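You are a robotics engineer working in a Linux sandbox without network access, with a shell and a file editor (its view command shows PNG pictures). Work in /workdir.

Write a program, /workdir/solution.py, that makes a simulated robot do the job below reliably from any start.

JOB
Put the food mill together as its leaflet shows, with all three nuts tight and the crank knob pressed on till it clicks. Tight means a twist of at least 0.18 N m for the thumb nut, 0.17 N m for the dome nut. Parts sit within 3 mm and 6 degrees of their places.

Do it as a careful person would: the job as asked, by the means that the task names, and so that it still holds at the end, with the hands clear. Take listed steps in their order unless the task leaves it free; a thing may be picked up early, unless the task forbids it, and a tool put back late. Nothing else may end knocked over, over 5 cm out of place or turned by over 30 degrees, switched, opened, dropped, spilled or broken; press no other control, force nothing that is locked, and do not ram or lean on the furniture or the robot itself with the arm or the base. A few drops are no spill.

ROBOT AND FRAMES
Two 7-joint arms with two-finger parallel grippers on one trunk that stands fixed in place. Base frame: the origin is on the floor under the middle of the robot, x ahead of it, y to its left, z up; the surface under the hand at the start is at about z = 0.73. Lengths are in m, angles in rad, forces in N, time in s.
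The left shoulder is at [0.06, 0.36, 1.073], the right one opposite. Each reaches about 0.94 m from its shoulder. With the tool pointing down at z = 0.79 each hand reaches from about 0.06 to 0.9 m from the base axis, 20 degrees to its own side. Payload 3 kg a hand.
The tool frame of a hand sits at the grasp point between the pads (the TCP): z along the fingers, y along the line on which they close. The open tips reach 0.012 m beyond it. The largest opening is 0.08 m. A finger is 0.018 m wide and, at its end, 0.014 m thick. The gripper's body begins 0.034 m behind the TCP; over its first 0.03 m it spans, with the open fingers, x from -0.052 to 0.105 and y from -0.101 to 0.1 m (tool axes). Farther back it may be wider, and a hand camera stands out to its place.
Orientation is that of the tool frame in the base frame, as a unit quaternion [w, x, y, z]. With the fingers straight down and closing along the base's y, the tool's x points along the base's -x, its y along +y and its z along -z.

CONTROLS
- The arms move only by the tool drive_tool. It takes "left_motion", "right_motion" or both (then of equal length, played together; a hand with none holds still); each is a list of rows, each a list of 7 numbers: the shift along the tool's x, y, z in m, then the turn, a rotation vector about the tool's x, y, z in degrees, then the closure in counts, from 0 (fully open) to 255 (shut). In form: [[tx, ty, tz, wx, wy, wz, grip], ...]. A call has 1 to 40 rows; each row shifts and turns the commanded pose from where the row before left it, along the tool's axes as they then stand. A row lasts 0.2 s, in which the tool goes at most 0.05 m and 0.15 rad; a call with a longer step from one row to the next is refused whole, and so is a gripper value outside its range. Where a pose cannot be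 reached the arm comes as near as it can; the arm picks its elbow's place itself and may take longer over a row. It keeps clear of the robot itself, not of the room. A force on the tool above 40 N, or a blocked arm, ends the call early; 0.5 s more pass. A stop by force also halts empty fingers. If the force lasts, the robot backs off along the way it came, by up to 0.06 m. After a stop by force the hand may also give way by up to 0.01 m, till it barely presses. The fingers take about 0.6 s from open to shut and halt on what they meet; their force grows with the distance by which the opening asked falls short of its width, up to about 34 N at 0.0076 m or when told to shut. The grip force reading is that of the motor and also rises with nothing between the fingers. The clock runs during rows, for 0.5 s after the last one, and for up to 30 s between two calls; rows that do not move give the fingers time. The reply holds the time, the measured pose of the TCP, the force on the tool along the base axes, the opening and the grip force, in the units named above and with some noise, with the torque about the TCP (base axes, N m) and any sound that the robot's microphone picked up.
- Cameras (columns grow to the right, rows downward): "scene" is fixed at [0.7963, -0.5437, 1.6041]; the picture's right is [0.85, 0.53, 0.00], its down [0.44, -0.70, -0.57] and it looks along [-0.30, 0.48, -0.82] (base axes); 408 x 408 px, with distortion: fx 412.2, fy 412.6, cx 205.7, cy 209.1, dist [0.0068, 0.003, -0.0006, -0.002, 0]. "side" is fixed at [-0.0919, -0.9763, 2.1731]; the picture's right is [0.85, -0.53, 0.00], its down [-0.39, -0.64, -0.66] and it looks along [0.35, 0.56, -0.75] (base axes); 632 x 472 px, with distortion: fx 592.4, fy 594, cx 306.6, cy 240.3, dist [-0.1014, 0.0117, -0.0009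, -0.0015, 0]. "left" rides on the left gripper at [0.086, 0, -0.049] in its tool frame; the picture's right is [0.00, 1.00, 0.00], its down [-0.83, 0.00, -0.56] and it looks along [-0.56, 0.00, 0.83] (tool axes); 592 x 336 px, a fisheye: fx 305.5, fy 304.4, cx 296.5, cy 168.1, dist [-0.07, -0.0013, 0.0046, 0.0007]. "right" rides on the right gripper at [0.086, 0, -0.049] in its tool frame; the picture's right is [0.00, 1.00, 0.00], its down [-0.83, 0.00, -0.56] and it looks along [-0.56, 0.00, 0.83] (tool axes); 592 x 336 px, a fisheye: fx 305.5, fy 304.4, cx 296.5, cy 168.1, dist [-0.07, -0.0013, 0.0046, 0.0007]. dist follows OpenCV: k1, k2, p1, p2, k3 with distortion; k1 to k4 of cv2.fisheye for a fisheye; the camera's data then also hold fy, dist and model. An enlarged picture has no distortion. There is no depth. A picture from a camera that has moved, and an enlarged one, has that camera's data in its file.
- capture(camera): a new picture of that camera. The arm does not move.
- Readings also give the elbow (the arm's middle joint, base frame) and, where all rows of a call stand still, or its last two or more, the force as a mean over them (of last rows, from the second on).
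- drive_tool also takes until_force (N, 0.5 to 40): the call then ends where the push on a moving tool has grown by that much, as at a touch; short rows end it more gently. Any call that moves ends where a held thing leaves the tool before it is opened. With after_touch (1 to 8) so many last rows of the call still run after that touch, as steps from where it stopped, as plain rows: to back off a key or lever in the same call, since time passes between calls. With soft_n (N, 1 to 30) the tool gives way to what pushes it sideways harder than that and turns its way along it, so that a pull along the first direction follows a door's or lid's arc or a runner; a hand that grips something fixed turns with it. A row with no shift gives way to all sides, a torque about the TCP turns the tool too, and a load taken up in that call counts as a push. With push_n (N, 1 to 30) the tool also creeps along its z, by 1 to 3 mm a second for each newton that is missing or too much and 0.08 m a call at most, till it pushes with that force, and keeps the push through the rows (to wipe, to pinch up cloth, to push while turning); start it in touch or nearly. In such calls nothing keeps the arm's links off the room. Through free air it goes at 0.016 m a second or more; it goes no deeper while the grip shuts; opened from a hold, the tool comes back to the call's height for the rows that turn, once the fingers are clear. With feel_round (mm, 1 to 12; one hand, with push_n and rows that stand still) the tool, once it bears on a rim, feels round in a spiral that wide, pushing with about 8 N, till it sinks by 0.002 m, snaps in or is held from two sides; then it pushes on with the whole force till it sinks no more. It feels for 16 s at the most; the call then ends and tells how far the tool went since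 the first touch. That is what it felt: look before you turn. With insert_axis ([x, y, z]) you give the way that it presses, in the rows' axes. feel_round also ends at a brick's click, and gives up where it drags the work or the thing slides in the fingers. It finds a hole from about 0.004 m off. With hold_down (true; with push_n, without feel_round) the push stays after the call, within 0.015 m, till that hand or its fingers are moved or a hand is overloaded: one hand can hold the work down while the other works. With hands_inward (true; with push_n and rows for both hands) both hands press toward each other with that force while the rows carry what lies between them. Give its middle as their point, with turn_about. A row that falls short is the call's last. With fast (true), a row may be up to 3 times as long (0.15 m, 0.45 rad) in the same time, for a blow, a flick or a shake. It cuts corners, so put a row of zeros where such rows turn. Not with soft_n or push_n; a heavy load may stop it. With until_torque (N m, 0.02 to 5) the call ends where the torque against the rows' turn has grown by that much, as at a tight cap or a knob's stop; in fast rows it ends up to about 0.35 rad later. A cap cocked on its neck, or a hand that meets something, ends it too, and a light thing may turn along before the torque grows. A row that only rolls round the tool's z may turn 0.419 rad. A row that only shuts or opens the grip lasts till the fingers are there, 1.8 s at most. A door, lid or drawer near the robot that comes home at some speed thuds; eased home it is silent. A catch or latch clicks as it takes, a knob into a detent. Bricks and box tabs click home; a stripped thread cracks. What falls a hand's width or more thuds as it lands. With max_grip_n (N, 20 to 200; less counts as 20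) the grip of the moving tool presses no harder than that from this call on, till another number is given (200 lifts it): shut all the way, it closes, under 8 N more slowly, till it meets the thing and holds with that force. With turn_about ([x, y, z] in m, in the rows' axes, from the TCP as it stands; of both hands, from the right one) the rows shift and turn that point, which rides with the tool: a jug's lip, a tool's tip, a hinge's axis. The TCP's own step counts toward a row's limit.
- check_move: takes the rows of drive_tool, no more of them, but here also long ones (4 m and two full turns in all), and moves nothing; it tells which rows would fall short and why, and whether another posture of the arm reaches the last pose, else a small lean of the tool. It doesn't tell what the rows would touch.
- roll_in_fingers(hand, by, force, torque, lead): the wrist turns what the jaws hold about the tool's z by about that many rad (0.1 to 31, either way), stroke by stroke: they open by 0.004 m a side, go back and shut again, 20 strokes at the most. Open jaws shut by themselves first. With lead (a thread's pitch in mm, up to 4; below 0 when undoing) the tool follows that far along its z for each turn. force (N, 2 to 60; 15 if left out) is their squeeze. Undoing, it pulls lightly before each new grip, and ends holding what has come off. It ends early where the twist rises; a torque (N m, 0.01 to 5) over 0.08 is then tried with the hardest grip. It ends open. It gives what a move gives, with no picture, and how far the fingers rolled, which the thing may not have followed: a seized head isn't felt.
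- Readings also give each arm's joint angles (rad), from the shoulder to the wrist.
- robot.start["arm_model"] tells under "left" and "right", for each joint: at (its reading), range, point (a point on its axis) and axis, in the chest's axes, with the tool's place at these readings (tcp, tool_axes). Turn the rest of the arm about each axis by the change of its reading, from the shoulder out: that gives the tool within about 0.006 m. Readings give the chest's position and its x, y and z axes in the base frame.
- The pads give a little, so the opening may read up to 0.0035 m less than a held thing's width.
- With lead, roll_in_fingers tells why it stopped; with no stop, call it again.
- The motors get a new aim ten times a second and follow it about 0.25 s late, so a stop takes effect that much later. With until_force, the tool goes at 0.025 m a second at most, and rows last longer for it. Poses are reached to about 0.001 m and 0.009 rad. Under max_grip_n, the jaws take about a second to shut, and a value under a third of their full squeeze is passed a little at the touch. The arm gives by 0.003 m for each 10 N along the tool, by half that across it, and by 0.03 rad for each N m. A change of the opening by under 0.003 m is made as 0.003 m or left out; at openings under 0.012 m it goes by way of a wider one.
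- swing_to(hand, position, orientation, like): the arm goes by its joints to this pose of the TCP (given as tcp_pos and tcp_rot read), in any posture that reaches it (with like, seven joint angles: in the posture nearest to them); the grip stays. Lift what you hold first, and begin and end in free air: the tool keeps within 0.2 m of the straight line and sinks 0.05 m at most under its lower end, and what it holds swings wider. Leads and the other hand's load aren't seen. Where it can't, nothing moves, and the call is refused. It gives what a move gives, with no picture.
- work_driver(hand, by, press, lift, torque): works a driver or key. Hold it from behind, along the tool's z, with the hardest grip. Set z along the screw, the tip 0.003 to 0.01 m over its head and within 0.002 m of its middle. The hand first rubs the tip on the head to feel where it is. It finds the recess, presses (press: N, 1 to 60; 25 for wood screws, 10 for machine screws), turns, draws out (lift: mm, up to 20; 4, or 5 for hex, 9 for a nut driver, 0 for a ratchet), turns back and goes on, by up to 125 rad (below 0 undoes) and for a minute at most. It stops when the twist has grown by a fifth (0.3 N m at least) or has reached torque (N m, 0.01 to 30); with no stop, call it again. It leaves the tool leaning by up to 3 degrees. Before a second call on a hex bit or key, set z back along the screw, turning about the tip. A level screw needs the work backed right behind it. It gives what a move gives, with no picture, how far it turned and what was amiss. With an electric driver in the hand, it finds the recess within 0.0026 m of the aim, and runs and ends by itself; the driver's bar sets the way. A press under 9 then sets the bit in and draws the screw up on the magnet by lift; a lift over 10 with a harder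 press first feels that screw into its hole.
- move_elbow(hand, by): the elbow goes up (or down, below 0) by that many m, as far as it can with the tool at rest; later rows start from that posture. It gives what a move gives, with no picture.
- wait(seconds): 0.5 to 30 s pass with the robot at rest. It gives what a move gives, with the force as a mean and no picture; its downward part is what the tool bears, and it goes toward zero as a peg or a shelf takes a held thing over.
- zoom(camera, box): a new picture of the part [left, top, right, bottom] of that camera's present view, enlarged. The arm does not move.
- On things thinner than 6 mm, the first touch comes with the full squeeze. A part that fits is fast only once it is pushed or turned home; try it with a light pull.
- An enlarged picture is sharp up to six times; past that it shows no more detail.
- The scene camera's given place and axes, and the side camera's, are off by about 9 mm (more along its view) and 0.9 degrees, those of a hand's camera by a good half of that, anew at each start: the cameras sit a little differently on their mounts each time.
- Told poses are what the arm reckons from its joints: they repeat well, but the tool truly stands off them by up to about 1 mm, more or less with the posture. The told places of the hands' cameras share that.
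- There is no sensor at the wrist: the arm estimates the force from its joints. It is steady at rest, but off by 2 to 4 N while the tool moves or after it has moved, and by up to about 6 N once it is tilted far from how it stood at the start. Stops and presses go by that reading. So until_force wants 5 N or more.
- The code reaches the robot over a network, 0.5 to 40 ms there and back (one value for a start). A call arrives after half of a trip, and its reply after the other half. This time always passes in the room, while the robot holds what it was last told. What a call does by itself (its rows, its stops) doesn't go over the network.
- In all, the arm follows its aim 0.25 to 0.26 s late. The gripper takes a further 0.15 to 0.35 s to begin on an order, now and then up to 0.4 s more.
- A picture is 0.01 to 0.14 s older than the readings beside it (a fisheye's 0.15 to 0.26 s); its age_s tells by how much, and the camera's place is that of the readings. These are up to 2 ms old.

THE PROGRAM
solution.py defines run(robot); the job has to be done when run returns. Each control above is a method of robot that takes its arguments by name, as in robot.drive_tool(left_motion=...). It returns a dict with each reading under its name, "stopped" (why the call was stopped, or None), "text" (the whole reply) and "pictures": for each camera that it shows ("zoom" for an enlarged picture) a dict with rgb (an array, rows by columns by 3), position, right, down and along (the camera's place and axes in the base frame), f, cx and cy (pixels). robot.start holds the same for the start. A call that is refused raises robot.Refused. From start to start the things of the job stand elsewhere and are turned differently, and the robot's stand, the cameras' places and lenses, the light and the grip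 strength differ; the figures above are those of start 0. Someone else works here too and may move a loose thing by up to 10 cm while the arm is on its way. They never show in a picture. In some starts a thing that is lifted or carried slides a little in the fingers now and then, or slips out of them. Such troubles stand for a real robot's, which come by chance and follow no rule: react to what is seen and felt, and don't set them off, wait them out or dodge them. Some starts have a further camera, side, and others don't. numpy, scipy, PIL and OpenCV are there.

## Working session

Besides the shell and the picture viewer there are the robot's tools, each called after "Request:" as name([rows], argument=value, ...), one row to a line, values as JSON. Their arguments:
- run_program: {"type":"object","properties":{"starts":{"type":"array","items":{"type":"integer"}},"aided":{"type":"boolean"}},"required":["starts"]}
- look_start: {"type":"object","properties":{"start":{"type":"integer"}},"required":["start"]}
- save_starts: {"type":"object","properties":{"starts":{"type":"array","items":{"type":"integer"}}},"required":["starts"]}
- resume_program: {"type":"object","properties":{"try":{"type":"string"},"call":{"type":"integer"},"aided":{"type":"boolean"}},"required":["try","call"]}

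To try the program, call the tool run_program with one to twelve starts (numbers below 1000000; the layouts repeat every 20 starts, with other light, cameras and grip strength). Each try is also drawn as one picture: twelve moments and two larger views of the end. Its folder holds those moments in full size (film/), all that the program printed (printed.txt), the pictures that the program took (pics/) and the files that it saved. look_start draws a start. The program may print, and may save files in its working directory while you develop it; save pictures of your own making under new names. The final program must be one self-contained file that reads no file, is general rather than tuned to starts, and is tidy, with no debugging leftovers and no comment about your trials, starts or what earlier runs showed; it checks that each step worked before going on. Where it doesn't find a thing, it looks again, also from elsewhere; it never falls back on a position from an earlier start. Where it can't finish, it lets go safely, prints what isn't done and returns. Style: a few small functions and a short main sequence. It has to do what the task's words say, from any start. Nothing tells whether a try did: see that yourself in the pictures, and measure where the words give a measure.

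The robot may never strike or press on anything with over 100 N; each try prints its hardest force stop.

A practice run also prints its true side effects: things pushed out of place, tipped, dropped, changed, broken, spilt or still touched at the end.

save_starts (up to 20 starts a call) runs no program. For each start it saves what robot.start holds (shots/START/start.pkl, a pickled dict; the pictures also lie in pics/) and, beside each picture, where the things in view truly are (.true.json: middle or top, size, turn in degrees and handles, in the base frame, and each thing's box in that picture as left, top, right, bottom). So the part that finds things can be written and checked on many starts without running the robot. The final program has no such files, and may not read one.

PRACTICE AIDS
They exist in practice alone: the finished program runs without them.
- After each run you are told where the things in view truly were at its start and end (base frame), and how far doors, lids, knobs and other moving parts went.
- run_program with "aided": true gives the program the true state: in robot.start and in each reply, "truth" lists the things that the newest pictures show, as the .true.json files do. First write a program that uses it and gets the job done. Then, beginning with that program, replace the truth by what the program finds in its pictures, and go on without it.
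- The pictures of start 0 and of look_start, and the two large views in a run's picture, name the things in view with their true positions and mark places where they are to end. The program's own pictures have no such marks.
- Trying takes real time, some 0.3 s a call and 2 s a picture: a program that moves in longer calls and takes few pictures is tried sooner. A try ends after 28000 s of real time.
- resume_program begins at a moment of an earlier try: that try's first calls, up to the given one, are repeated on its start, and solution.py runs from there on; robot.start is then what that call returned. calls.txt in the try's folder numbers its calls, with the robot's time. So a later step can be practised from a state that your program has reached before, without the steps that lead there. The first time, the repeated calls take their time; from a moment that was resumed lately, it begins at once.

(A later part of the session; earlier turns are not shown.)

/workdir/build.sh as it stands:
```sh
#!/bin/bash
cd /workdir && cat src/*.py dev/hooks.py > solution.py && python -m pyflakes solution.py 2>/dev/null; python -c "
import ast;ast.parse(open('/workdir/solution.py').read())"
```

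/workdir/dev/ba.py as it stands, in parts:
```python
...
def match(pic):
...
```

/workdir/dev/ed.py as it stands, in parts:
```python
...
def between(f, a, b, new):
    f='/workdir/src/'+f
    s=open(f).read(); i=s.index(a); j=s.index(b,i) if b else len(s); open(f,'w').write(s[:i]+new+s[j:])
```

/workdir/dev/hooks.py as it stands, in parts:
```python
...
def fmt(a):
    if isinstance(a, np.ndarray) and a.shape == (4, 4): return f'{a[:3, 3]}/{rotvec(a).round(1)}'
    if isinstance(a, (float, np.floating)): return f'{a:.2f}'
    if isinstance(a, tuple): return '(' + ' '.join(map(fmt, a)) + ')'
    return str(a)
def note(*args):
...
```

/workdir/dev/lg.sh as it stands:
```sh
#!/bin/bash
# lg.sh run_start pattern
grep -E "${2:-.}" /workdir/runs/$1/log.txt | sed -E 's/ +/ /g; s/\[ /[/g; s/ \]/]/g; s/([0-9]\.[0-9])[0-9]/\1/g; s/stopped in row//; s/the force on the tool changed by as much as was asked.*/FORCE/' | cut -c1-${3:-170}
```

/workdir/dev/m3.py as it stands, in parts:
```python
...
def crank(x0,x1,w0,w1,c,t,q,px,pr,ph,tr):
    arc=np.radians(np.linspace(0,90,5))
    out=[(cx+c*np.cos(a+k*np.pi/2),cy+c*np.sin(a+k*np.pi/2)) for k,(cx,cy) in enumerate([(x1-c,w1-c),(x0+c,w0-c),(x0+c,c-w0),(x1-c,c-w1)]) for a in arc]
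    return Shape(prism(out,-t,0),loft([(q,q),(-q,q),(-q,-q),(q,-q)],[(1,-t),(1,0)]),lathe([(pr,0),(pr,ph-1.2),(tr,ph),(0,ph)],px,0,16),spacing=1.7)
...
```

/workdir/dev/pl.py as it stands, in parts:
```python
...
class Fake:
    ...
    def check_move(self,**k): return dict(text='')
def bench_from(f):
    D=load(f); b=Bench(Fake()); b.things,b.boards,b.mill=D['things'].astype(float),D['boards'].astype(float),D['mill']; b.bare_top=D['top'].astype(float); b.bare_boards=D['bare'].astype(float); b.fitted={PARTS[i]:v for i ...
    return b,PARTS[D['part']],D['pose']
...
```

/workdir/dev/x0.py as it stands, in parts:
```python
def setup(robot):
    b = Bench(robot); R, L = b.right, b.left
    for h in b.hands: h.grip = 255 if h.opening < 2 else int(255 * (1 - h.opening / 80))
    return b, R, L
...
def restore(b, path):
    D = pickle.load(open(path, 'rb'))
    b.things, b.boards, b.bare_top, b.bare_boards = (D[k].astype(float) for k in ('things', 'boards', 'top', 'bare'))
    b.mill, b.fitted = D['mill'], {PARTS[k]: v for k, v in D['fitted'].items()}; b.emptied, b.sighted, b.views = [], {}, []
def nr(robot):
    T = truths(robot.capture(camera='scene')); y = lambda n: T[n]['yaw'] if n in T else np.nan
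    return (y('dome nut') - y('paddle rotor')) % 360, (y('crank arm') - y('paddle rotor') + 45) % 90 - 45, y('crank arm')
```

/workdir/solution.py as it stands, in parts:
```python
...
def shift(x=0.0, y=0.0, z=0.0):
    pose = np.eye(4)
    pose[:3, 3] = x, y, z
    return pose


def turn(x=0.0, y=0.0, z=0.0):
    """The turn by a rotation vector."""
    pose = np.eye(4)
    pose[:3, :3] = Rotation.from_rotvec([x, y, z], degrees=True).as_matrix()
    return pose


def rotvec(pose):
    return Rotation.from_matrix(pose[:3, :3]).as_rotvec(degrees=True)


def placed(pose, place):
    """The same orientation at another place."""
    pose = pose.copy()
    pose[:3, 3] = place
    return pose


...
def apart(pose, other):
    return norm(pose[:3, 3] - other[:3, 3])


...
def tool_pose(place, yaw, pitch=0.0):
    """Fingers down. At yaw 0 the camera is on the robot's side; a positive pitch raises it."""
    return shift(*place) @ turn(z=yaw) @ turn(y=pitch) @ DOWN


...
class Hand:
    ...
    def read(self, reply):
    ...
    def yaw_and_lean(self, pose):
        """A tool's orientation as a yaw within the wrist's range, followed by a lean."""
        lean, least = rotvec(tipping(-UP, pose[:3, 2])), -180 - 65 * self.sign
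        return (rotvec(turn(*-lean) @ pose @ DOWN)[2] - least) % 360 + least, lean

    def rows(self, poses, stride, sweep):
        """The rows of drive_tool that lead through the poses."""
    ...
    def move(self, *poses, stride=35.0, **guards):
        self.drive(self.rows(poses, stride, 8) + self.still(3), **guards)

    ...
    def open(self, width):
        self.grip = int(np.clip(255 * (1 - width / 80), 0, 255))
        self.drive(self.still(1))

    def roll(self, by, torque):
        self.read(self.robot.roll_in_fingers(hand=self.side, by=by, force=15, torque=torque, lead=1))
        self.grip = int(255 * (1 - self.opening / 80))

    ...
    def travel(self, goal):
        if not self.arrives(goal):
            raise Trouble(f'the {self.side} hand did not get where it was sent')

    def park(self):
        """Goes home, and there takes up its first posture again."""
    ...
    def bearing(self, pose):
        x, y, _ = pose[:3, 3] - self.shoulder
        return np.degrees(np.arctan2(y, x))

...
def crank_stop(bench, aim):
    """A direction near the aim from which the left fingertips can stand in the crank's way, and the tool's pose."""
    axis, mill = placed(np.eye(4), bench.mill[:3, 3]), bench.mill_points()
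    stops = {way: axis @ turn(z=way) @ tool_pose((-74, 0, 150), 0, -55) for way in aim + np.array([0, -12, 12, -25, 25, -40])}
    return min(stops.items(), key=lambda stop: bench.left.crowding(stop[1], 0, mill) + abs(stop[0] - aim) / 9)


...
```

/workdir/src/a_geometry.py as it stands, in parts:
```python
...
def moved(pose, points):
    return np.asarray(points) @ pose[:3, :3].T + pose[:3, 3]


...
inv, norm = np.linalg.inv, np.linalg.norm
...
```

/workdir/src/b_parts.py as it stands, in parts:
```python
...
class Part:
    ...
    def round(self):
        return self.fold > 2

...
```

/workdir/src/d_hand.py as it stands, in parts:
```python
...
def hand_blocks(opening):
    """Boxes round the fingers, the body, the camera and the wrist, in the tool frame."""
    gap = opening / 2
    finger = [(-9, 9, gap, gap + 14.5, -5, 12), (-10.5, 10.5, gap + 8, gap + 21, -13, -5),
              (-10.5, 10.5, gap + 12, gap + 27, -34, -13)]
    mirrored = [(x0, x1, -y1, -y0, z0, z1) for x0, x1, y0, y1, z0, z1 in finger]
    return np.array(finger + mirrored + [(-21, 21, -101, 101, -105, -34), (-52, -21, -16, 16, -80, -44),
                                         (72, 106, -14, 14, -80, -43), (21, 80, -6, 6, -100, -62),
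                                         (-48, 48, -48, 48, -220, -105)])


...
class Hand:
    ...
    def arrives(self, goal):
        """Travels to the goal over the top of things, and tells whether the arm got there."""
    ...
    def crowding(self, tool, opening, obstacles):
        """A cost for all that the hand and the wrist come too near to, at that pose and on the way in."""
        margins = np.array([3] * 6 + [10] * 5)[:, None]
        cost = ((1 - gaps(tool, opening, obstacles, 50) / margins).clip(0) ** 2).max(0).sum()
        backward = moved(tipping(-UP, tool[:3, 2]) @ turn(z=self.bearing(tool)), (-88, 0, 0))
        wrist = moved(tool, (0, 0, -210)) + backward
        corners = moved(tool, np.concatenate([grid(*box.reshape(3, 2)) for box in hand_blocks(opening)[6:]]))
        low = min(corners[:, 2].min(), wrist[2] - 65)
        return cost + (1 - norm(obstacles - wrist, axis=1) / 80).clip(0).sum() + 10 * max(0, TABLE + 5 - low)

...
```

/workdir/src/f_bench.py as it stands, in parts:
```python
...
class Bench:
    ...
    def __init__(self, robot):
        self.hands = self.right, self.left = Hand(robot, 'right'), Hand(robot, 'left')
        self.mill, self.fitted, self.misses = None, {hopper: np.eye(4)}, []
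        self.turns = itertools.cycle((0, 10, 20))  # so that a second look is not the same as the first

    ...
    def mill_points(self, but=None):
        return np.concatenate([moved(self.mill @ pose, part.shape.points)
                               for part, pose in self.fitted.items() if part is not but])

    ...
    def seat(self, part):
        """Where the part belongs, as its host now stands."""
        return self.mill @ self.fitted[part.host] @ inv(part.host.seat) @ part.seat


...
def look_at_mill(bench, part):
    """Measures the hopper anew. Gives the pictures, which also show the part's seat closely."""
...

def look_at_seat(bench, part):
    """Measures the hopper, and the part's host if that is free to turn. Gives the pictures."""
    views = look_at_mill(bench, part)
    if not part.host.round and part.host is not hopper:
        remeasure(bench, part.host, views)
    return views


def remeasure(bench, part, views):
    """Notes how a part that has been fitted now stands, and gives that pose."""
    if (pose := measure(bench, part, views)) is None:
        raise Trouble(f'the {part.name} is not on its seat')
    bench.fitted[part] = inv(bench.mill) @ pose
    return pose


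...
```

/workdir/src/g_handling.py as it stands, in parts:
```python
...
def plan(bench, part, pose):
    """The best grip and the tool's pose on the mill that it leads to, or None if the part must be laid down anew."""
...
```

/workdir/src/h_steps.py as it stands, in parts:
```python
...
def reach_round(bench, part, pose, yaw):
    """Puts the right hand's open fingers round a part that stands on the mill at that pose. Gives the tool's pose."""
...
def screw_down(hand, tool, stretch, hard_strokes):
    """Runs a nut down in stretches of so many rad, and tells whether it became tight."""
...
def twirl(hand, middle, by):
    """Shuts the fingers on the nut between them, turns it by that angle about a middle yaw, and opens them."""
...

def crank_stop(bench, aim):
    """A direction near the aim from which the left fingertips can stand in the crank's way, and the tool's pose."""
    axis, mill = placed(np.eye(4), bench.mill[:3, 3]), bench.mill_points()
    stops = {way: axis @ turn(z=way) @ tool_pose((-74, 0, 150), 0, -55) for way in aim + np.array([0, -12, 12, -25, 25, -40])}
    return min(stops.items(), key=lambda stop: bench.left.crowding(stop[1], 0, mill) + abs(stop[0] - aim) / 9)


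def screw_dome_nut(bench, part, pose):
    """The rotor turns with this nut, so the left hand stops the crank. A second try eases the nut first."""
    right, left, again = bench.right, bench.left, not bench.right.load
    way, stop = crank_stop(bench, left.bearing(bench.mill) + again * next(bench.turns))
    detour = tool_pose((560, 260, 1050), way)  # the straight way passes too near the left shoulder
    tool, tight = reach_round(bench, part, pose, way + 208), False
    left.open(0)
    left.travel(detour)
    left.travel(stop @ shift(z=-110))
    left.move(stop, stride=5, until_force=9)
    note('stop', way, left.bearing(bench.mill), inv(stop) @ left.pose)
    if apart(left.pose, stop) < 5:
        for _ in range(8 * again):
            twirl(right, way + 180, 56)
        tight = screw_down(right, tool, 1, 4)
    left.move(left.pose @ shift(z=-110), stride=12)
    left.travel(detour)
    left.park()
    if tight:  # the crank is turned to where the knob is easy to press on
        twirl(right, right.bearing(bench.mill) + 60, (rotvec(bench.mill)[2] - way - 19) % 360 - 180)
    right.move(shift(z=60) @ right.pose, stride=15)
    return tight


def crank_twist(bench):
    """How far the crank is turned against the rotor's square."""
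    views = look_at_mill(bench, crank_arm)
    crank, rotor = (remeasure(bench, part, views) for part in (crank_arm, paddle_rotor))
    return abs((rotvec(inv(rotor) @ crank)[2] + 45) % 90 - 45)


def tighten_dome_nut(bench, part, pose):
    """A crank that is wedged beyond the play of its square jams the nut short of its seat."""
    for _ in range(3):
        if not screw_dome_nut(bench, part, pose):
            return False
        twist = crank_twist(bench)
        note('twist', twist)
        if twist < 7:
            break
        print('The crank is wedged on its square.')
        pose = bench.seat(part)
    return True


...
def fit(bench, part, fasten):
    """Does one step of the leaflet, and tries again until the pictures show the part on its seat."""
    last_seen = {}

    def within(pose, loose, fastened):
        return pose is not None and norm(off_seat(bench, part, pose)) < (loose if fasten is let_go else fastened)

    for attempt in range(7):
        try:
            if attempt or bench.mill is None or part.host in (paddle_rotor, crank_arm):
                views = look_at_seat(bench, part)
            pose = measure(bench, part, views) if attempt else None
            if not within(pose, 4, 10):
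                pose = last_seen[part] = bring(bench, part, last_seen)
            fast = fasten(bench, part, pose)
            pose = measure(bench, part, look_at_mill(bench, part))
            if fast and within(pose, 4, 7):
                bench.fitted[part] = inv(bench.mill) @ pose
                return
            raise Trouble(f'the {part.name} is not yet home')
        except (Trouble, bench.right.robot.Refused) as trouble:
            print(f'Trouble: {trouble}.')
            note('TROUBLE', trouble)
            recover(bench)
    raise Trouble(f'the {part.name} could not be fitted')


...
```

```bash
cd /workdir; cat > dev/x1.py <<'E'
def run(robot):
    b, R, L = setup(robot); restore(b, '/workdir/runs/048_start85/plan064.pkl')
    L.posture = [0.361, -0.166, 0.087, 2.131, 0.016, 1.175, 0.442]
    print('R', fmt(R.pose), R.yaw_and_lean(R.pose)[0], R.joints, R.reply['right_elbow'])
    print('L', fmt(L.pose), L.joints, L.reply['left_elbow'])
    def room():
        out = []
        for by in (-60, 20):
            t = robot.check_move(right_motion=R.rows([R.pose @ turn(z=-by)], 400, 10))['text']
            out.append(t[:260].replace('\n', ' '))
        return out
    print('alone', room())
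    way, stop = crank_stop(b, L.bearing(b.mill))
    L.open(0)
    for name, detours in (('direct', []), ('detour', [tool_pose((560, 260, 1050), way)]), ('detour2', [tool_pose((520, 450, 1050), way)])):
        for d in detours: L.travel(d)
        L.travel(stop @ shift(z=-110)); L.move(stop, stride=5, until_force=9)
        print(name, L.joints, L.reply['left_elbow'], R.reply['right_elbow'], room())
        if name != 'detour2':
            t = R.pose.copy(); t0 = R.reply['time_s']; R.roll(1, 0.21); print('  roll', R.reply['fingers rolled'], R.stopped, R.reply['time_s'] - t0, R.joints, R.reply['right_elbow']); R.move(t)
        L.move(L.pose @ shift(z=-110), stride=12)
        for d in detours: L.travel(d)
        L.park()
E
cat src/*.py dev/hooks.py dev/x0.py dev/x1.py > solution.py
```

```text
(no output)
```

Request:
resume_program(try="048_start85", call=386)

```text
start 85: the program ran to its end; ended at 1363 s after 32 calls; force stops 0; side effects: mill crank is still touched; mill dome is still touched; picture: runs/049_start85/film.png
truly, at the start (base frame, m): mill hopper middle [0.666, -0.131, 0.799], turned -89.0 degrees; sieve disc middle [0.725, 0.225, 0.757], turned 90.0 degrees; paddle rotor middle [0.725, 0.075, 0.797], turned -90.0 degrees; cross bar middle [0.625, 0.15, 0.751], turned -90.0 degrees; bearing bush middle [0.56, 0.04, 0.747], turned 90.0 degrees; crank arm middle [0.56, 0.221, 0.763], turned -90.0 degrees; thumb nut middle [0.492, 0.294, 0.747], turned 99.0 degrees; thumb nut middle [0.503, 0.031, 0.747], turned 2.0 degrees; dome nut middle [0.446, 0.21, 0.738], turned -105.0 degrees; crank knob middle [0.56, 0.105, 0.761], turned 90.0 degrees; shaker beaker middle [0.68, 0.37, 0.796], turned -90.0 degrees; mixing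 wheel middle [0.492, 0.375, 0.754], turned 90.0 degrees; sealing ring middle [0.577, 0.375, 0.75], turned 90.0 degrees; shaker lid middle [0.577, 0.468, 0.766], turned 90.0 degrees; mill parts board middle [0.63, 0.15, 0.744], turned -90.0 degrees; tea towel middle [0.588, -0.429, 0.759], its own corners [[0.737, -0.384, 0.737], [0.6, -0.407, 0.737], [0.468, -0.503, 0.748], [0.559, -0.442, 0.788]], 19% lying open
truly, at the end (base frame, m): mill hopper middle [0.666, -0.129, 0.799], turned -88.0 degrees; sieve disc middle [0.7, -0.129, 0.787], turned 51.0 degrees; paddle rotor middle [0.701, -0.129, 0.836], turned -178.0 degrees; cross bar middle [0.702, -0.128, 0.856], turned -88.0 degrees; bearing bush middle [0.702, -0.129, 0.86], turned 37.0 degrees; crank arm middle [0.703, -0.164, 0.882], turned -88.0 degrees; thumb nut middle [0.704, -0.228, 0.866], turned 37.0 degrees; thumb nut middle [0.699, -0.028, 0.866], turned -10.0 degrees; dome nut middle [0.702, -0.129, 0.894], turned 171.0 degrees; crank knob middle [0.56, 0.105, 0.761], turned 90.0 degrees; food mill leaflet middle [0.985, -0.218, 0.863], turned -92.0 degrees; wooden tray middle [0.61, -0.405, 0.747], turned -90.0 degrees; mill parts board middle [0.63, 0.15, 0.744], turned -90.0 degrees; tea towel middle [0.588, -0.429, 0.759], its own corners [[0.737, -0.384, 0.737], [0.6, -0.407, 0.737], [0.468, -0.503, 0.748], [0.559, -0.442, 0.788]], 19% lying open; goat cheese round middle [0.467, 0.673, 0.748], turned 90.0 degrees; goat cheese round middle [0.467, 0.739, 0.748], turned 90.0 degrees
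R [ 704.4 -130.   891.9]/[179.3 -14.4   0.2] 170.82474869642135 [-0.215, 0.745, 0.675, 1.634, -0.548, 0.96, -2.327] [0.3269, -0.365, 1.262]
L [ 330.2  619.9 1099.9]/[  -0.2 -179.9   -0. ] [-0.072, -0.686, -0.597, 2.524, -0.387, 1.239, -0.426] [-0.0901, 0.3959, 1.3609]
alone ['every row is in reach', 'every row is in reach']
direct [-1.443, -1.281, 1.963, 1.785, 2.456, 0.578, -1.436] [0.0961, 0.041, 1.133] [0.3269, -0.365, 1.262] ['every row is in reach', 'every row is in reach']
  roll 0.995 None 21.100000000000136 [-0.049, 0.672, 0.466, 1.649, -0.368, 0.908, -1.422] [0.316, -0.3349, 1.2751]
detour [1.625, 1.15, -1.072, 1.758, 2.435, 0.489, -1.56] [0.1158, 0.052, 1.166] [0.3239, -0.3599, 1.265] ['every row is in reach', 'every row is in reach']
  roll 0.436 the arm has no room for the strokes 62.5 [-0.188, 0.738, 0.651, 1.611, -0.522, 0.984, -2.592] [0.326, -0.36, 1.2629]
detour2 [1.63, 1.159, -1.077, 1.759, 2.45, 0.487, -1.566] [0.1139, 0.0511, 1.1641] [0.328, -0.3711, 1.2592] ['every row is in reach', 'every row is in reach']
```

```bash
cd /workdir; cat > dev/x1.py <<'E'
def run(robot):
    b, R, L = setup(robot); restore(b, '/workdir/runs/048_start85/plan064.pkl')
    L.posture = [0.361, -0.166, 0.087, 2.131, 0.016, 1.175, 0.442]
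    t = R.pose.copy(); axis = placed(np.eye(4), b.mill[:3, 3]); way = L.bearing(b.mill)
    def roll(name, yaw):
        R.move(tool_pose(t[:3, 3], yaw)); t0 = R.reply['time_s']; R.roll(1, 0.21)
        print(name, 'rolled', R.reply['fingers rolled'], R.reply['strokes'], R.stopped, '%.0fs' % (R.reply['time_s'] - t0), 'yaw %.0f->%.0f' % (yaw, R.yaw_and_lean(R.pose)[0]), 'j7', R.joints[6], R.reply['left_elbow'], R.reply['right_elbow'])
        R.move(tool_pose(t[:3, 3], yaw))
    roll('alone', way + 208)
    L.open(0)
    S = lambda w, d=-74, p=-55, z=150: axis @ turn(z=w) @ tool_pose((d, 0, z), 0, p)
    L.travel(tool_pose((560, 260, 1050), way)); L.travel(S(way) @ shift(z=-110))
    roll('pre', way + 208)
    L.move(S(way) @ shift(z=-20), stride=5); roll('back20', way + 208)
    L.move(S(way), stride=5); roll('stop', way + 208)
    roll('stop yaw200', way + 200)
    roll('stop yaw190', way + 190)
    L.move(S(way, p=-63), stride=5); roll('pitch63', way + 208)
    L.move(S(way), stride=5)
    L.read(robot.move_elbow(hand='left', by=-0.08)); roll('elbow down', way + 208)
    L.read(robot.move_elbow(hand='left', by=0.2)); roll('elbow up', way + 208)
    L.move(S(way - 12), stride=5); roll('way-12', way + 196)
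E
cat src/*.py dev/hooks.py dev/x0.py dev/x1.py > solution.py
```

```text
(no output)
```

Request:
resume_program(try="048_start85", call=386)

```text
start 85: the program ran to its end; ended at 1458 s after 40 calls; force stops 0; side effects: none; picture: runs/050_start85/film.png
truly, at the start (base frame, m): mill hopper middle [0.666, -0.131, 0.799], turned -89.0 degrees; sieve disc middle [0.725, 0.225, 0.757], turned 90.0 degrees; paddle rotor middle [0.725, 0.075, 0.797], turned -90.0 degrees; cross bar middle [0.625, 0.15, 0.751], turned -90.0 degrees; bearing bush middle [0.56, 0.04, 0.747], turned 90.0 degrees; crank arm middle [0.56, 0.221, 0.763], turned -90.0 degrees; thumb nut middle [0.492, 0.294, 0.747], turned 99.0 degrees; thumb nut middle [0.503, 0.031, 0.747], turned 2.0 degrees; dome nut middle [0.446, 0.21, 0.738], turned -105.0 degrees; crank knob middle [0.56, 0.105, 0.761], turned 90.0 degrees; shaker beaker middle [0.68, 0.37, 0.796], turned -90.0 degrees; mixing wheel middle [0.492, 0.375, 0.754], turned 90.0 degrees; sealing ring middle [0.577, 0.375, 0.75], turned 90.0 degrees; shaker lid middle [0.577, 0.468, 0.766], turned 90.0 degrees; mill parts board middle [0.63, 0.15, 0.744], turned -90.0 degrees; tea towel middle [0.588, -0.429, 0.759], its own corners [[0.737, -0.384, 0.737], [0.6, -0.407, 0.737], [0.468, -0.503, 0.748], [0.559, -0.442, 0.788]], 19% lying open
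truly, at the end (base frame, m): mill hopper middle [0.666, -0.131, 0.799], turned -89.0 degrees; sieve disc middle [0.7, -0.132, 0.787], turned 52.0 degrees; paddle rotor middle [0.701, -0.132, 0.835], turned 60.0 degrees; cross bar middle [0.702, -0.131, 0.856], turned -89.0 degrees; bearing bush middle [0.701, -0.132, 0.86], turned 12.0 degrees; crank arm middle [0.671, -0.115, 0.881], turned 149.0 degrees; thumb nut middle [0.702, -0.231, 0.866], turned 36.0 degrees; thumb nut middle [0.7, -0.031, 0.866], turned -11.0 degrees; dome nut middle [0.701, -0.132, 0.892], turned 138.0 degrees; crank knob middle [0.56, 0.105, 0.761], turned 90.0 degrees; mill parts board middle [0.63, 0.15, 0.744], turned -90.0 degrees; food mill leaflet middle [0.985, -0.218, 0.863], turned -92.0 degrees; wooden tray middle [0.61, -0.405, 0.747], turned -90.0 degrees; tea towel middle [0.588, -0.429, 0.759], its own corners [[0.737, -0.384, 0.737], [0.6, -0.407, 0.737], [0.468, -0.503, 0.748], [0.559, -0.442, 0.788]], 19% lying open
alone rolled 0.995 1 None 7s yaw 171->113 j7 -1.428 [-0.0901, 0.3959, 1.3609] [0.3161, -0.335, 1.275]
pre rolled 0.995 1 None 7s yaw 171->113 j7 -1.428 [0.1629, 0.19, 1.332] [0.3159, -0.3341, 1.2739]
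back20 rolled 0.995 2 None 32s yaw 171->224 j7 -2.979 [0.1989, 0.133, 1.263] [0.359, -0.4571, 1.1601]
stop rolled 0.995 1 None 8s yaw 171->114 j7 -1.227 [0.209, 0.1251, 1.2448] [0.3368, -0.4011, 1.2401]
stop yaw200 rolled 0.995 2 None 28s yaw 163->169 j7 -2.145 [0.209, 0.1251, 1.2448] [0.343, -0.4099, 1.2291]
stop yaw190 rolled 0.995 3 None 36s yaw 153->177 j7 -2.203 [0.2081, 0.1251, 1.245] [0.3591, -0.447, 1.1733]
pitch63 rolled 0.995 1 None 7s yaw 171->113 j7 -1.218 [0.1799, 0.1039, 1.236] [0.3369, -0.4011, 1.2398]
elbow down rolled 0.995 1 None 7s yaw 171->113 j7 -1.299 [0.0878, 0.038, 1.117] [0.3281, -0.3731, 1.2591]
elbow up rolled 0.052 3 the arm has no room for the strokes 27s yaw 171->186 j7 -2.503 [0.1291, 0.061, 1.184] [0.337, -0.3942, 1.242]
way-12 rolled 0.995 1 None 6s yaw 159->101 j7 -1.164 [0.1468, 0.0711, 1.197] [0.3211, -0.3531, 1.269]
```

```bash
cd /workdir; python - <<'E'
import glob,re,numpy as np
for f in sorted(glob.glob('runs/04[48]_start*/log.txt')):
    L=open(f).read().split('\n'); i=[k for k,l in enumerate(L) if '] stop ' in l]
    if not i: continue
    T=[]; last=None
    for l in L[i[0]:]:
        m=re.match(r'\[(\d+)\] (stop |rolled)',l)
        if m:
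            t=int(m[1])
            if m[2]=='rolled': T.append(t-last)
            last=t
    print(f[5:-8], L[i[0]].split()[2], len(T), 'first', T[:4], 'slow(>14s):', sum(t>14 for t in T), 'median', np.median(T) if T else 0)
E
dev/lg.sh 048_start97 "." 200 | grep -B2 -A2 "1369\] stop " | cut -c1-200;  dev/lg.sh 048_start97 "." 200 | grep -A16 "2085\] TROUBLE" | cut -c1-200
```

```text
044_start78 -51.09 48 first [15, 9, 10, 19] slow(>14s): 9 median 10.0
044_start80 -47.94 49 first [15, 10, 9, 10] slow(>14s): 11 median 10.0
044_start81 -46.23 50 first [15, 9, 19, 8] slow(>14s): 9 median 10.0
044_start82 -45.88 48 first [15, 9, 9, 10] slow(>14s): 12 median 9.0
044_start83 -55.17 47 first [7, 10, 9, 9] slow(>14s): 1 median 10.0
044_start84 -45.64 46 first [7, 18, 9, 11] slow(>14s): 7 median 10.0
044_start93 -52.06 47 first [23, 8, 10, 10] slow(>14s): 7 median 9.0
048_start85 -37.35 13 first [28, 38, 20, 28] slow(>14s): 13 median 31.0
048_start86 -46.34 49 first [14, 9, 9, 10] slow(>14s): 9 median 10.0
048_start87 -50.56 49 first [14, 9, 10, 9] slow(>14s): 14 median 10.0
048_start88 -47.74 67 first [40, 8, 10, 18] slow(>14s): 27 median 10.0
048_start89 -42.27 51 first [31, 9, 10, 18] slow(>14s): 18 median 10.0
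048_start90 -52.56 47 first [23, 9, 9, 9] slow(>14s): 8 median 10.0
048_start91 -49.26 50 first [14, 10, 9, 17] slow(>14s): 9 median 10.0
048_start97 -60.20 50 first [67, 10, 9, 9] slow(>14s): 2 median 9.0
048_start99 -34.99 50 first [7, 17, 23, 15] slow(>14s): 41 median 16.0
[1348] stopped right [407.7 -247.4 899.3]/[49.8 -171.2 2.1]  5 (right hand): FORCE
[1348] down 1 [-0.0 0.7 5.8]/[-0.1 -0. -0.3]
[1369] stop -60.2 -60.2 [0.3 -0.0 -18.5]/[0.3 -0.1 0.1]
[1385] parked left [0.06, -0.77, -0.66, 2.57, -0.45, 1.28, -0.39]
[1396] mill [408.5 -248.8 729.8]/[-0. -0. -175.7] 0.7 #77
[2085] TROUBLE the right hand did not get where it was sent
[2095] parked right [-0.23, -0.6, -0.46, 2.56, -0.28, 1.12, -0.56]
[2103] mill [408.7 -248.6 729.8]/[-0. -0. -175.7] 0.8 #91
[2103] measure crank arm [375.6 -251.8 878.3]/[1.4 0.6 -176.4] 0.8 [-0.5 0.3 1.6] [-0.7 3.9 1.3]/[-0.6 0.5 6.2] #92
[2103] measure crank knob [343.2 -253.6 891.5]/[8.4 5.4 -176.1] 0.2 [-2.5 -0.3 -7.3] [-2.5 -0.3 -7.3]/[-3. 4.7 -0.] #93
[2120] inspect crank knob [362.3 -25.0 752.3]/[78.1 53.3 -89.] 0.9 tilt 82.5 [362.5 -25.1 752.2]/[78.5 53.8 -88.5] #94
[2133] parked right [-0.23, -0.68, -0.46, 2.52, -0.28, 1.14, -0.59]
[2133] plan lay left 84.3 19.6 60 28 (68.6 [21.0 -8.2 0.]) 0
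[2133] planned 95 5.1
[2144] pregrasp crank knob [362.3 -24.9 752.1]/[79.8 49.2 -84.6] 0.9 [-0.0 0.0 -0.2] [-0.1 0.0 -0.1] #96
[2150] at grasp [-0.3 -0.2 0.7]/[0.1 0.2 0.3]
[2154] in hand crank knob [361.9 -25.5 778.6]/[64.1 46.2 -94.4] 0.9 [-1.6 -0.4 1.3]/[-1. 13.9 -1.9] 26.8 #97
[2167] stopped left [365.5 36.3 778.]/[-33.5 -126.6 -15.6]  15 (left hand): FORCE
[2167] laid [359.7 40.0 761.7]/[3.8 -4.5 150.6] [-0.3 0.2 -0.0] (-30.0 [25. 43.3 0.])
[2183] parked left [0.02, -0.77, -0.66, 2.57, -0.49, 1.28, -0.39]
[2193] inspect crank knob [367.7 35.8 760.4]/[-0.2 0. 160.4] 0.9 tilt 0.1 [359.7 40.0 761.7]/[3.8 -4.5 150.6] #98
[2193] plan fit right 0.3 0.2 0 28 (70.3 [-0.0 -0.1 0.]) 0
```

```bash
cd /workdir/dev; cat > t65.py <<'E'
from pl import *
b,part,pose=bench_from('/workdir/runs/048_start97/plan090.pkl')
tool=shift(352.1,-54.9,805.7)@turn(-90.2,131.4,18.7)
print(b.right.yaw_and_lean(tool))
for name,pts in (('mill',b.mill_points()),('things',b.things),('boards',b.boards)):
    blocks, local = hand_blocks(37)[:, None], moved(inv(tool), pts)
    beyond = np.maximum(blocks[..., 0::2] - local, local - blocks[..., 1::2]); g=norm(beyond.clip(0), axis=2) + beyond.max(2).clip(max=0)
    print(name, g.min(1).round(0), pts[g.min(0).argmin()])
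g,goal=plan(b,part,pose); print(g.hand.side, g.tool@shift(z=-45))
E
OMP_NUM_THREADS=1 python t65.py; grep -n -B3 -A3 "2085" ../runs/048_start97/calls.txt; grep "2085\] stopped" ../runs/048_start97/log.txt
```

```text
(np.float64(68.9355810404868), array([22.  , -8.63,  0.  ]))
mill [107. 109. 103.  75.  66.  48.   5.  74.  24.  36.  23.] [ 404.48 -136.97  873.08]
things [35. 54. 63. 37. 56. 65. 20. 92. 15. 33. 33.] [ 332. -186.  841.]
boards [ 51.  66.  73.  51.  66.  73.  88. 114.  82. 102. 144.] [324. -48. 740.]
plan lay right 67.7874870831049 8.090517386134989 60 28 (np.float64(68.82233560134901), array([21.61, -8.37,  0.  ])) 0
right [[ -0.33  -0.93   0.14 350.93]
 [ -0.86   0.36   0.37 -55.03]
 [ -0.39   0.    -0.92 801.84]
 [  0.     0.     0.     1.  ]]
633-633 2076.2 s check_move
634-634 2079.7 s check_move
635-635 2080.4 s drive_tool
636:636 2085.1 s drive_tool
637-637 2087.2 s drive_tool
638-638 2089.2 s drive_tool
639-639 2094.1 s drive_tool
[2085] stopped right [352.1 -54.9 805.7]/[-90.2 131.4  18.7] stopped in row 22 (right hand): the force on the tool passed its limit at 40 N (the readin
```

```bash
cd /workdir; cat > dev/x1.py <<'E'
def run(robot):
    b, R, L = setup(robot); restore(b, '/workdir/runs/048_start85/plan064.pkl')
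    L.posture = [0.361, -0.166, 0.087, 2.131, 0.016, 1.175, 0.442]
    t = R.pose.copy(); axis = placed(np.eye(4), b.mill[:3, 3]); way = L.bearing(b.mill)
    def roll(name, yaw, n=6):
        out = []
        for _ in range(n):
            R.move(tool_pose(t[:3, 3], yaw)); t0 = R.reply['time_s']; R.roll(1, 0.21)
            out.append('%.0f%s' % (R.reply['time_s'] - t0, '!' if R.stopped else ''))
        print(name, *out, L.joints, R.reply['left_elbow'], R.reply['right_elbow'], nr(robot))
        R.move(tool_pose(t[:3, 3], yaw))
    L.open(0)
    S = lambda w, d=-74, p=-55, z=150: axis @ turn(z=w) @ tool_pose((d, 0, z), 0, p)
    L.travel(tool_pose((560, 260, 1050), way)); L.travel(S(way, p=-63) @ shift(z=-110))
    L.move(S(way, p=-63), stride=5, until_force=9); roll('pitch63', way + 208)
    L.move(S(way, p=-68, z=152), stride=5, until_force=9); roll('pitch68', way + 208)
    L.move(S(way, p=-63), stride=5, until_force=9)
    L.read(robot.move_elbow(hand='left', by=-0.1)); roll('63 elbow down', way + 208)
    L.move(S(way), stride=5, until_force=9); roll('55 elbow down', way + 208)
    L.move(S(way - 10, p=-63), stride=5, until_force=9); roll('63 way-10', way + 198)
E
cat src/*.py dev/hooks.py dev/x0.py dev/x1.py > solution.py
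```

```text
(no output)
```

Request:
resume_program(try="048_start85", call=386, aided=true)

```text
start 85: the program ran to its end; ended at 1570 s after 79 calls; force stops 0; side effects: none; picture: runs/051_start85/film.png
truly, at the start (base frame, m): mill hopper middle [0.666, -0.131, 0.799], turned -89.0 degrees; sieve disc middle [0.725, 0.225, 0.757], turned 90.0 degrees; paddle rotor middle [0.725, 0.075, 0.797], turned -90.0 degrees; cross bar middle [0.625, 0.15, 0.751], turned -90.0 degrees; bearing bush middle [0.56, 0.04, 0.747], turned 90.0 degrees; crank arm middle [0.56, 0.221, 0.763], turned -90.0 degrees; thumb nut middle [0.492, 0.294, 0.747], turned 99.0 degrees; thumb nut middle [0.503, 0.031, 0.747], turned 2.0 degrees; dome nut middle [0.446, 0.21, 0.738], turned -105.0 degrees; crank knob middle [0.56, 0.105, 0.761], turned 90.0 degrees; shaker beaker middle [0.68, 0.37, 0.796], turned -90.0 degrees; mixing wheel middle [0.492, 0.375, 0.754], turned 90.0 degrees; sealing ring middle [0.577, 0.375, 0.75], turned 90.0 degrees; shaker lid middle [0.577, 0.468, 0.766], turned 90.0 degrees; mill parts board middle [0.63, 0.15, 0.744], turned -90.0 degrees; tea towel middle [0.588, -0.429, 0.759], its own corners [[0.737, -0.384, 0.737], [0.6, -0.407, 0.737], [0.468, -0.503, 0.748], [0.559, -0.442, 0.788]], 19% lying open
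truly, at the end (base frame, m): mill hopper middle [0.667, -0.13, 0.799], turned -89.0 degrees; sieve disc middle [0.702, -0.131, 0.787], turned 56.0 degrees; paddle rotor middle [0.702, -0.131, 0.835], turned 62.0 degrees; cross bar middle [0.703, -0.13, 0.856], turned -89.0 degrees; bearing bush middle [0.703, -0.131, 0.861], turned 44.0 degrees; crank arm middle [0.671, -0.114, 0.88], turned 152.0 degrees; thumb nut middle [0.705, -0.229, 0.866], turned 37.0 degrees; thumb nut middle [0.7, -0.03, 0.866], turned -10.0 degrees; dome nut middle [0.702, -0.13, 0.889], turned 69.0 degrees; crank knob middle [0.56, 0.105, 0.761], turned 90.0 degrees; mill parts board middle [0.63, 0.15, 0.744], turned -90.0 degrees; food mill leaflet middle [0.985, -0.218, 0.863], turned -92.0 degrees; wooden tray middle [0.61, -0.405, 0.747], turned -90.0 degrees; tea towel middle [0.588, -0.429, 0.759], its own corners [[0.737, -0.384, 0.737], [0.6, -0.407, 0.737], [0.468, -0.503, 0.748], [0.559, -0.442, 0.788]], 19% lying open
pitch63 15 7 7 17 7 7 [1.435, 0.929, -0.841, 1.742, 2.824, 0.431, -2.201] [0.1589, 0.0852, 1.2181] [0.3319, -0.3861, 1.2518] (223.0, 0.0, 161.0)
pitch68 7 7 7 7 7 8 [1.847, 1.719, -1.386, 1.84, 2.852, 0.689, -1.276] [0.0541, 0.0389, 1.0121] [0.3148, -0.3319, 1.2761] (257.0, 0.0, 163.0)
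63 elbow down 7 8 7 7 7 8 [1.843, 1.724, -1.386, 1.848, 2.812, 0.733, -1.244] [0.0549, 0.04, 1.0099] [0.3128, -0.3282, 1.2771] (294.0, 0.0, 162.0)
55 elbow down 7 8 7 8 7 7 [1.784, 1.51, -1.319, 1.82, 2.496, 0.707, -1.23] [0.071, 0.0339, 1.0721] [0.313, -0.3261, 1.2768] (329.0, 0.0, 162.0)
63 way-10 7 7 7 8 7 8 [1.7, 1.36, -1.243, 1.869, 2.712, 0.857, -1.669] [0.097, 0.0381, 1.114] [0.3109, -0.3209, 1.279] (7.0, 0.0, 152.0)
```

```bash
cd /workdir; python - <<'E'
import sys; sys.path.insert(0,'/workdir/dev'); from ed import *
between('h_steps.py','def crank_stop','def crank_twist','''def crank_stop(bench, aim):
    """A direction near the aim from which the left fingertips can stand in the crank's way, and the tool's pose."""
    axis, mill = placed(np.eye(4), bench.mill[:3, 3]), bench.mill_points()
    ways = aim + np.array([0, -12, 12, -25, 25, -40])
    stops = [(way, axis @ turn(z=way) @ tool_pose((-74, 0, 150), 0, -60)) for way in ways]
    return min(stops, key=lambda stop: bench.left.crowding(stop[1], 0, mill) + abs(stop[0] - aim) / 9)


def stand_at(hand, stop):
    """Puts the fingertips at the stop, with the elbow low to leave the other arm room. Tells whether they are there."""
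    hand.travel(stop @ shift(z=-110))
    hand.move(stop, stride=5, until_force=9)
    if not hand.stopped:
        with suppress(hand.robot.Refused):
            hand.read(hand.robot.move_elbow(hand=hand.side, by=-0.12))
        hand.move(stop, stride=5, until_force=9)
    note('stop', hand.yaw_and_lean(stop)[0], inv(stop) @ hand.pose, hand.joints, hand.reply['left_elbow'])
    return apart(hand.pose, stop) < 5


def screw_dome_nut(bench, part, pose):
    """The rotor turns with this nut, so the left hand stops the crank. A second try eases the nut first."""
    right, left, again = bench.right, bench.left, not bench.right.load
    way, stop = crank_stop(bench, left.bearing(bench.mill) + again * (next(bench.turns) - 10))
    detour = tool_pose((560, 260, 1050), way)  # the straight way passes too near the left shoulder
    tool, tight = reach_round(bench, part, pose, way + 208), False
    left.open(0)
    left.travel(detour)
    if stand_at(left, stop):
        for _ in range(8 * again):
            twirl(right, way + 180, 56)
        tight = screw_down(right, tool, 1, 4)
    left.move(left.pose @ shift(z=-110), stride=12)
    left.travel(detour)
    left.park()
    if tight:  # the crank is turned to where the knob is easy to press on
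        twirl(right, right.bearing(bench.mill) + 60, (rotvec(bench.mill)[2] - way - 19) % 360 - 180)
    right.move(shift(z=60) @ right.pose, stride=15)
    return tight


''')
sub('h_steps.py','if twist < 7:','if twist < 7.3:')
sub('f_bench.py','itertools.cycle((0, 10, 20))','itertools.cycle((0, 10, 20, 5, 15))')
between('f_bench.py','def look_at_seat','def remeasure','''TURNING = {crank_arm: [paddle_rotor], dome_nut: [paddle_rotor, crank_arm], crank_knob: [crank_arm]}


def look_at_seat(bench, part):
    """Measures the hopper, and what is free to turn under the part's seat. Gives the pictures."""
    views = look_at_mill(bench, part)
    for turning in TURNING.get(part, []):
        remeasure(bench, turning, views)
    return views


''')
sub('h_steps.py','part.host in (paddle_rotor, crank_arm)','part in TURNING')
sub('d_hand.py','''(-48, 48, -48, 48, -220, -105)])''','''(-48, 48, -48, 48, -220, -105), (-27, 27, -85, 85, -105, -65)])''')
sub('d_hand.py','[3] * 6 + [10] * 5','[3] * 6 + [10] * 6')
E
cat > dev/x1.py <<'E'
def run(robot):
    b, R, L = setup(robot)
    R.park(); L.park(); L.open(0)
    for x, y in [(408, -249), (390, -120), (400, -310), (480, -80), (700, -300), (700, -60), (550, -200)]:
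        axis = shift(x, y, 730 + 50)
        for off in (0, -12, 12):
            way = L.bearing(axis) + off
            stop = axis @ turn(z=way) @ tool_pose((-74, 0, 150), 0, -60)
            via = tool_pose((560, 260, 1050), way)
            ok = R.arrives(tool_pose((x, y, 730 + 50 + 162), way + 208))
            a = L.arrives(via)
            try: c = stand_at(L, stop)
            except Trouble: c = 'TROUBLE'
            j = np.round(L.joints, 1); el = np.round(L.reply['left_elbow'], 2)
            L.move(L.pose @ shift(z=-110), stride=12); e = L.arrives(via)
            try: L.park(); p = True
            except Trouble: p = False
            print(x, y, off, ok, 'via', a, 'stop', c, j, el, 'back', e, p)
E
cat src/*.py dev/hooks.py dev/x0.py dev/x1.py > solution.py
```

```text
(no output)
```

Request:
run_program(starts=[17])

```text
start 17: the program ran to its end; ended at 748 s after 215 calls; force stops 0; side effects: none; picture: runs/052_start17/film.png
truly, at the start (base frame, m): mill hopper middle [0.444, -0.246, 0.799], turned 95.0 degrees; sieve disc middle [0.525, 0.125, 0.757], turned 90.0 degrees; paddle rotor middle [0.525, -0.025, 0.797], turned -90.0 degrees; cross bar middle [0.425, 0.05, 0.751], turned -90.0 degrees; bearing bush middle [0.358, -0.093, 0.747], turned -10.0 degrees; crank arm middle [0.313, 0.193, 0.755], turned 6.0 degrees; thumb nut middle [0.307, -0.051, 0.747], turned -166.0 degrees; thumb nut middle [0.455, 0.211, 0.737], turned 89.0 degrees; dome nut middle [0.255, 0.116, 0.744], turned -95.0 degrees; crank knob middle [0.362, -0.025, 0.753], turned -1.0 degrees; mill parts board middle [0.43, 0.05, 0.744], turned -90.0 degrees; shaker beaker middle [0.48, 0.27, 0.796], turned -90.0 degrees; sealing ring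 middle [0.377, 0.275, 0.75], turned 90.0 degrees; mixing wheel middle [0.292, 0.275, 0.754], turned 90.0 degrees; food mill leaflet middle [0.765, -0.22, 0.863], turned -93.0 degrees; drying board middle [0.337, 0.32, 0.739], turned -90.0 degrees
truly, at the end (base frame, m): mill hopper middle [0.444, -0.246, 0.799], turned 95.0 degrees; sieve disc middle [0.525, 0.125, 0.757], turned 90.0 degrees; paddle rotor middle [0.525, -0.025, 0.797], turned -90.0 degrees; cross bar middle [0.425, 0.05, 0.751], turned -90.0 degrees; bearing bush middle [0.358, -0.093, 0.747], turned -10.0 degrees; crank arm middle [0.313, 0.193, 0.755], turned 6.0 degrees; thumb nut middle [0.307, -0.051, 0.747], turned -166.0 degrees; thumb nut middle [0.455, 0.211, 0.737], turned 89.0 degrees; dome nut middle [0.255, 0.116, 0.744], turned -95.0 degrees; crank knob middle [0.362, -0.025, 0.753], turned -1.0 degrees; food mill leaflet middle [0.765, -0.22, 0.863], turned -93.0 degrees; mill parts board middle [0.43, 0.05, 0.744], turned -90.0 degrees; lamb patty middle [0.367, 0.607, 0.747], turned 90.0 degrees; goat cheese round middle [0.267, 0.639, 0.748], turned 90.0 degrees; goat cheese round middle [0.267, 0.573, 0.748], turned 90.0 degrees; goat cheese round middle [0.267, 0.705, 0.748], turned 90.0 degrees
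408 -249 0 True via True stop True [-0.7 -1.1  1.8  2.2  2.6  0.7 -1.7] [-0.1   0.1   1.19] back True True
408 -249 -12 True via True stop True [ 2.3  1.  -1.3  2.3  2.5  0.9 -1.9] [-0.06  0.1   1.23] back True True
408 -249 12 True via True stop True [-0.7 -1.1  1.9  2.1  2.7  0.3 -1.6] [-0.1   0.11  1.2 ] back True True
390 -120 0 True via True stop True [-0.5 -1.1  1.7  2.6  2.7  0.7 -1.7] [-0.16  0.16  1.2 ] back True True
390 -120 -12 True via True stop True [ 2.5  0.6 -1.5  2.6  2.6  0.8 -2.2] [-0.04  0.18  1.33] back True True
390 -120 12 True via True stop True [-0.3 -1.7  1.8  2.6  2.6  0.7 -0.9] [-0.21  0.19  1.01] back True True
400 -310 0 True via True stop True [-0.8 -1.2  1.8  2.1  2.6  0.7 -1.5] [-0.1   0.09  1.16] back True True
400 -310 -12 True via True stop True [ 2.2  1.1 -1.3  2.1  2.5  0.9 -1.8] [-0.06  0.09  1.21] back True True
400 -310 12 True via True stop True [-0.8 -1.1  2.   1.9  2.6  0.3 -1.5] [-0.09  0.09  1.18] back True True
480 -80 0 True via True stop True [-0.8 -0.7  1.8  2.5  2.8  0.6 -2.1] [-0.03  0.15  1.3 ] back True True
480 -80 -12 True via True stop True [ 2.2  0.6 -1.4  2.5  2.6  0.8 -2.2] [0.   0.16 1.32] back True True
480 -80 12 True via True stop True [-0.7 -1.2  1.8  2.4  2.7  0.4 -1.5] [-0.12  0.11  1.18] back True True
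700 -300 0 True via True stop True [ 1.7  1.6 -1.4  1.4  2.4  0.6 -1. ] [0.11 0.04 1.05] back True True
700 -300 -12 True via True stop True [ 1.6  1.6 -1.5  1.4  2.5  0.8 -1.2] [0.13 0.04 1.06] back True True
700 -300 12 True via True stop True [ 1.6  1.6 -1.3  1.3  2.   0.3 -0.6] [0.12 0.04 1.06] back True True
700 -60 0 True via True stop True [ 1.9  1.5 -1.4  2.   2.6  0.8 -1.3] [0.04 0.03 1.08] back True True
700 -60 -12 True via True stop True [ 0.   0.6  0.6  1.8  2.8  0.2 -3.2] [0.29 0.31 1.3 ] back True True
700 -60 12 True via True stop True [ 2.5 -1.7 -1.6  2.1 -2.7  1.1  1.3] [0.36 0.49 1.03] back True True
550 -200 0 True via True stop True [ 2.6 -1.7 -1.7  2.1 -2.6  0.9  1.1] [0.37 0.44 1.03] back True True
550 -200 -12 True via True stop True [ 1.6  0.6 -0.8  2.   2.4  0.6 -2.2] [0.11 0.14 1.31] back True True
550 -200 12 True via True stop True [ 2.7 -1.6 -1.7  2.2 -2.7  1.1  1.4] [0.38 0.42 1.05] back True True
```

```bash
cd /workdir; ./build.sh; rm -rf runs/0[0-3]*/pics runs/04[0-3]*/pics
```

```text
(no output)
```

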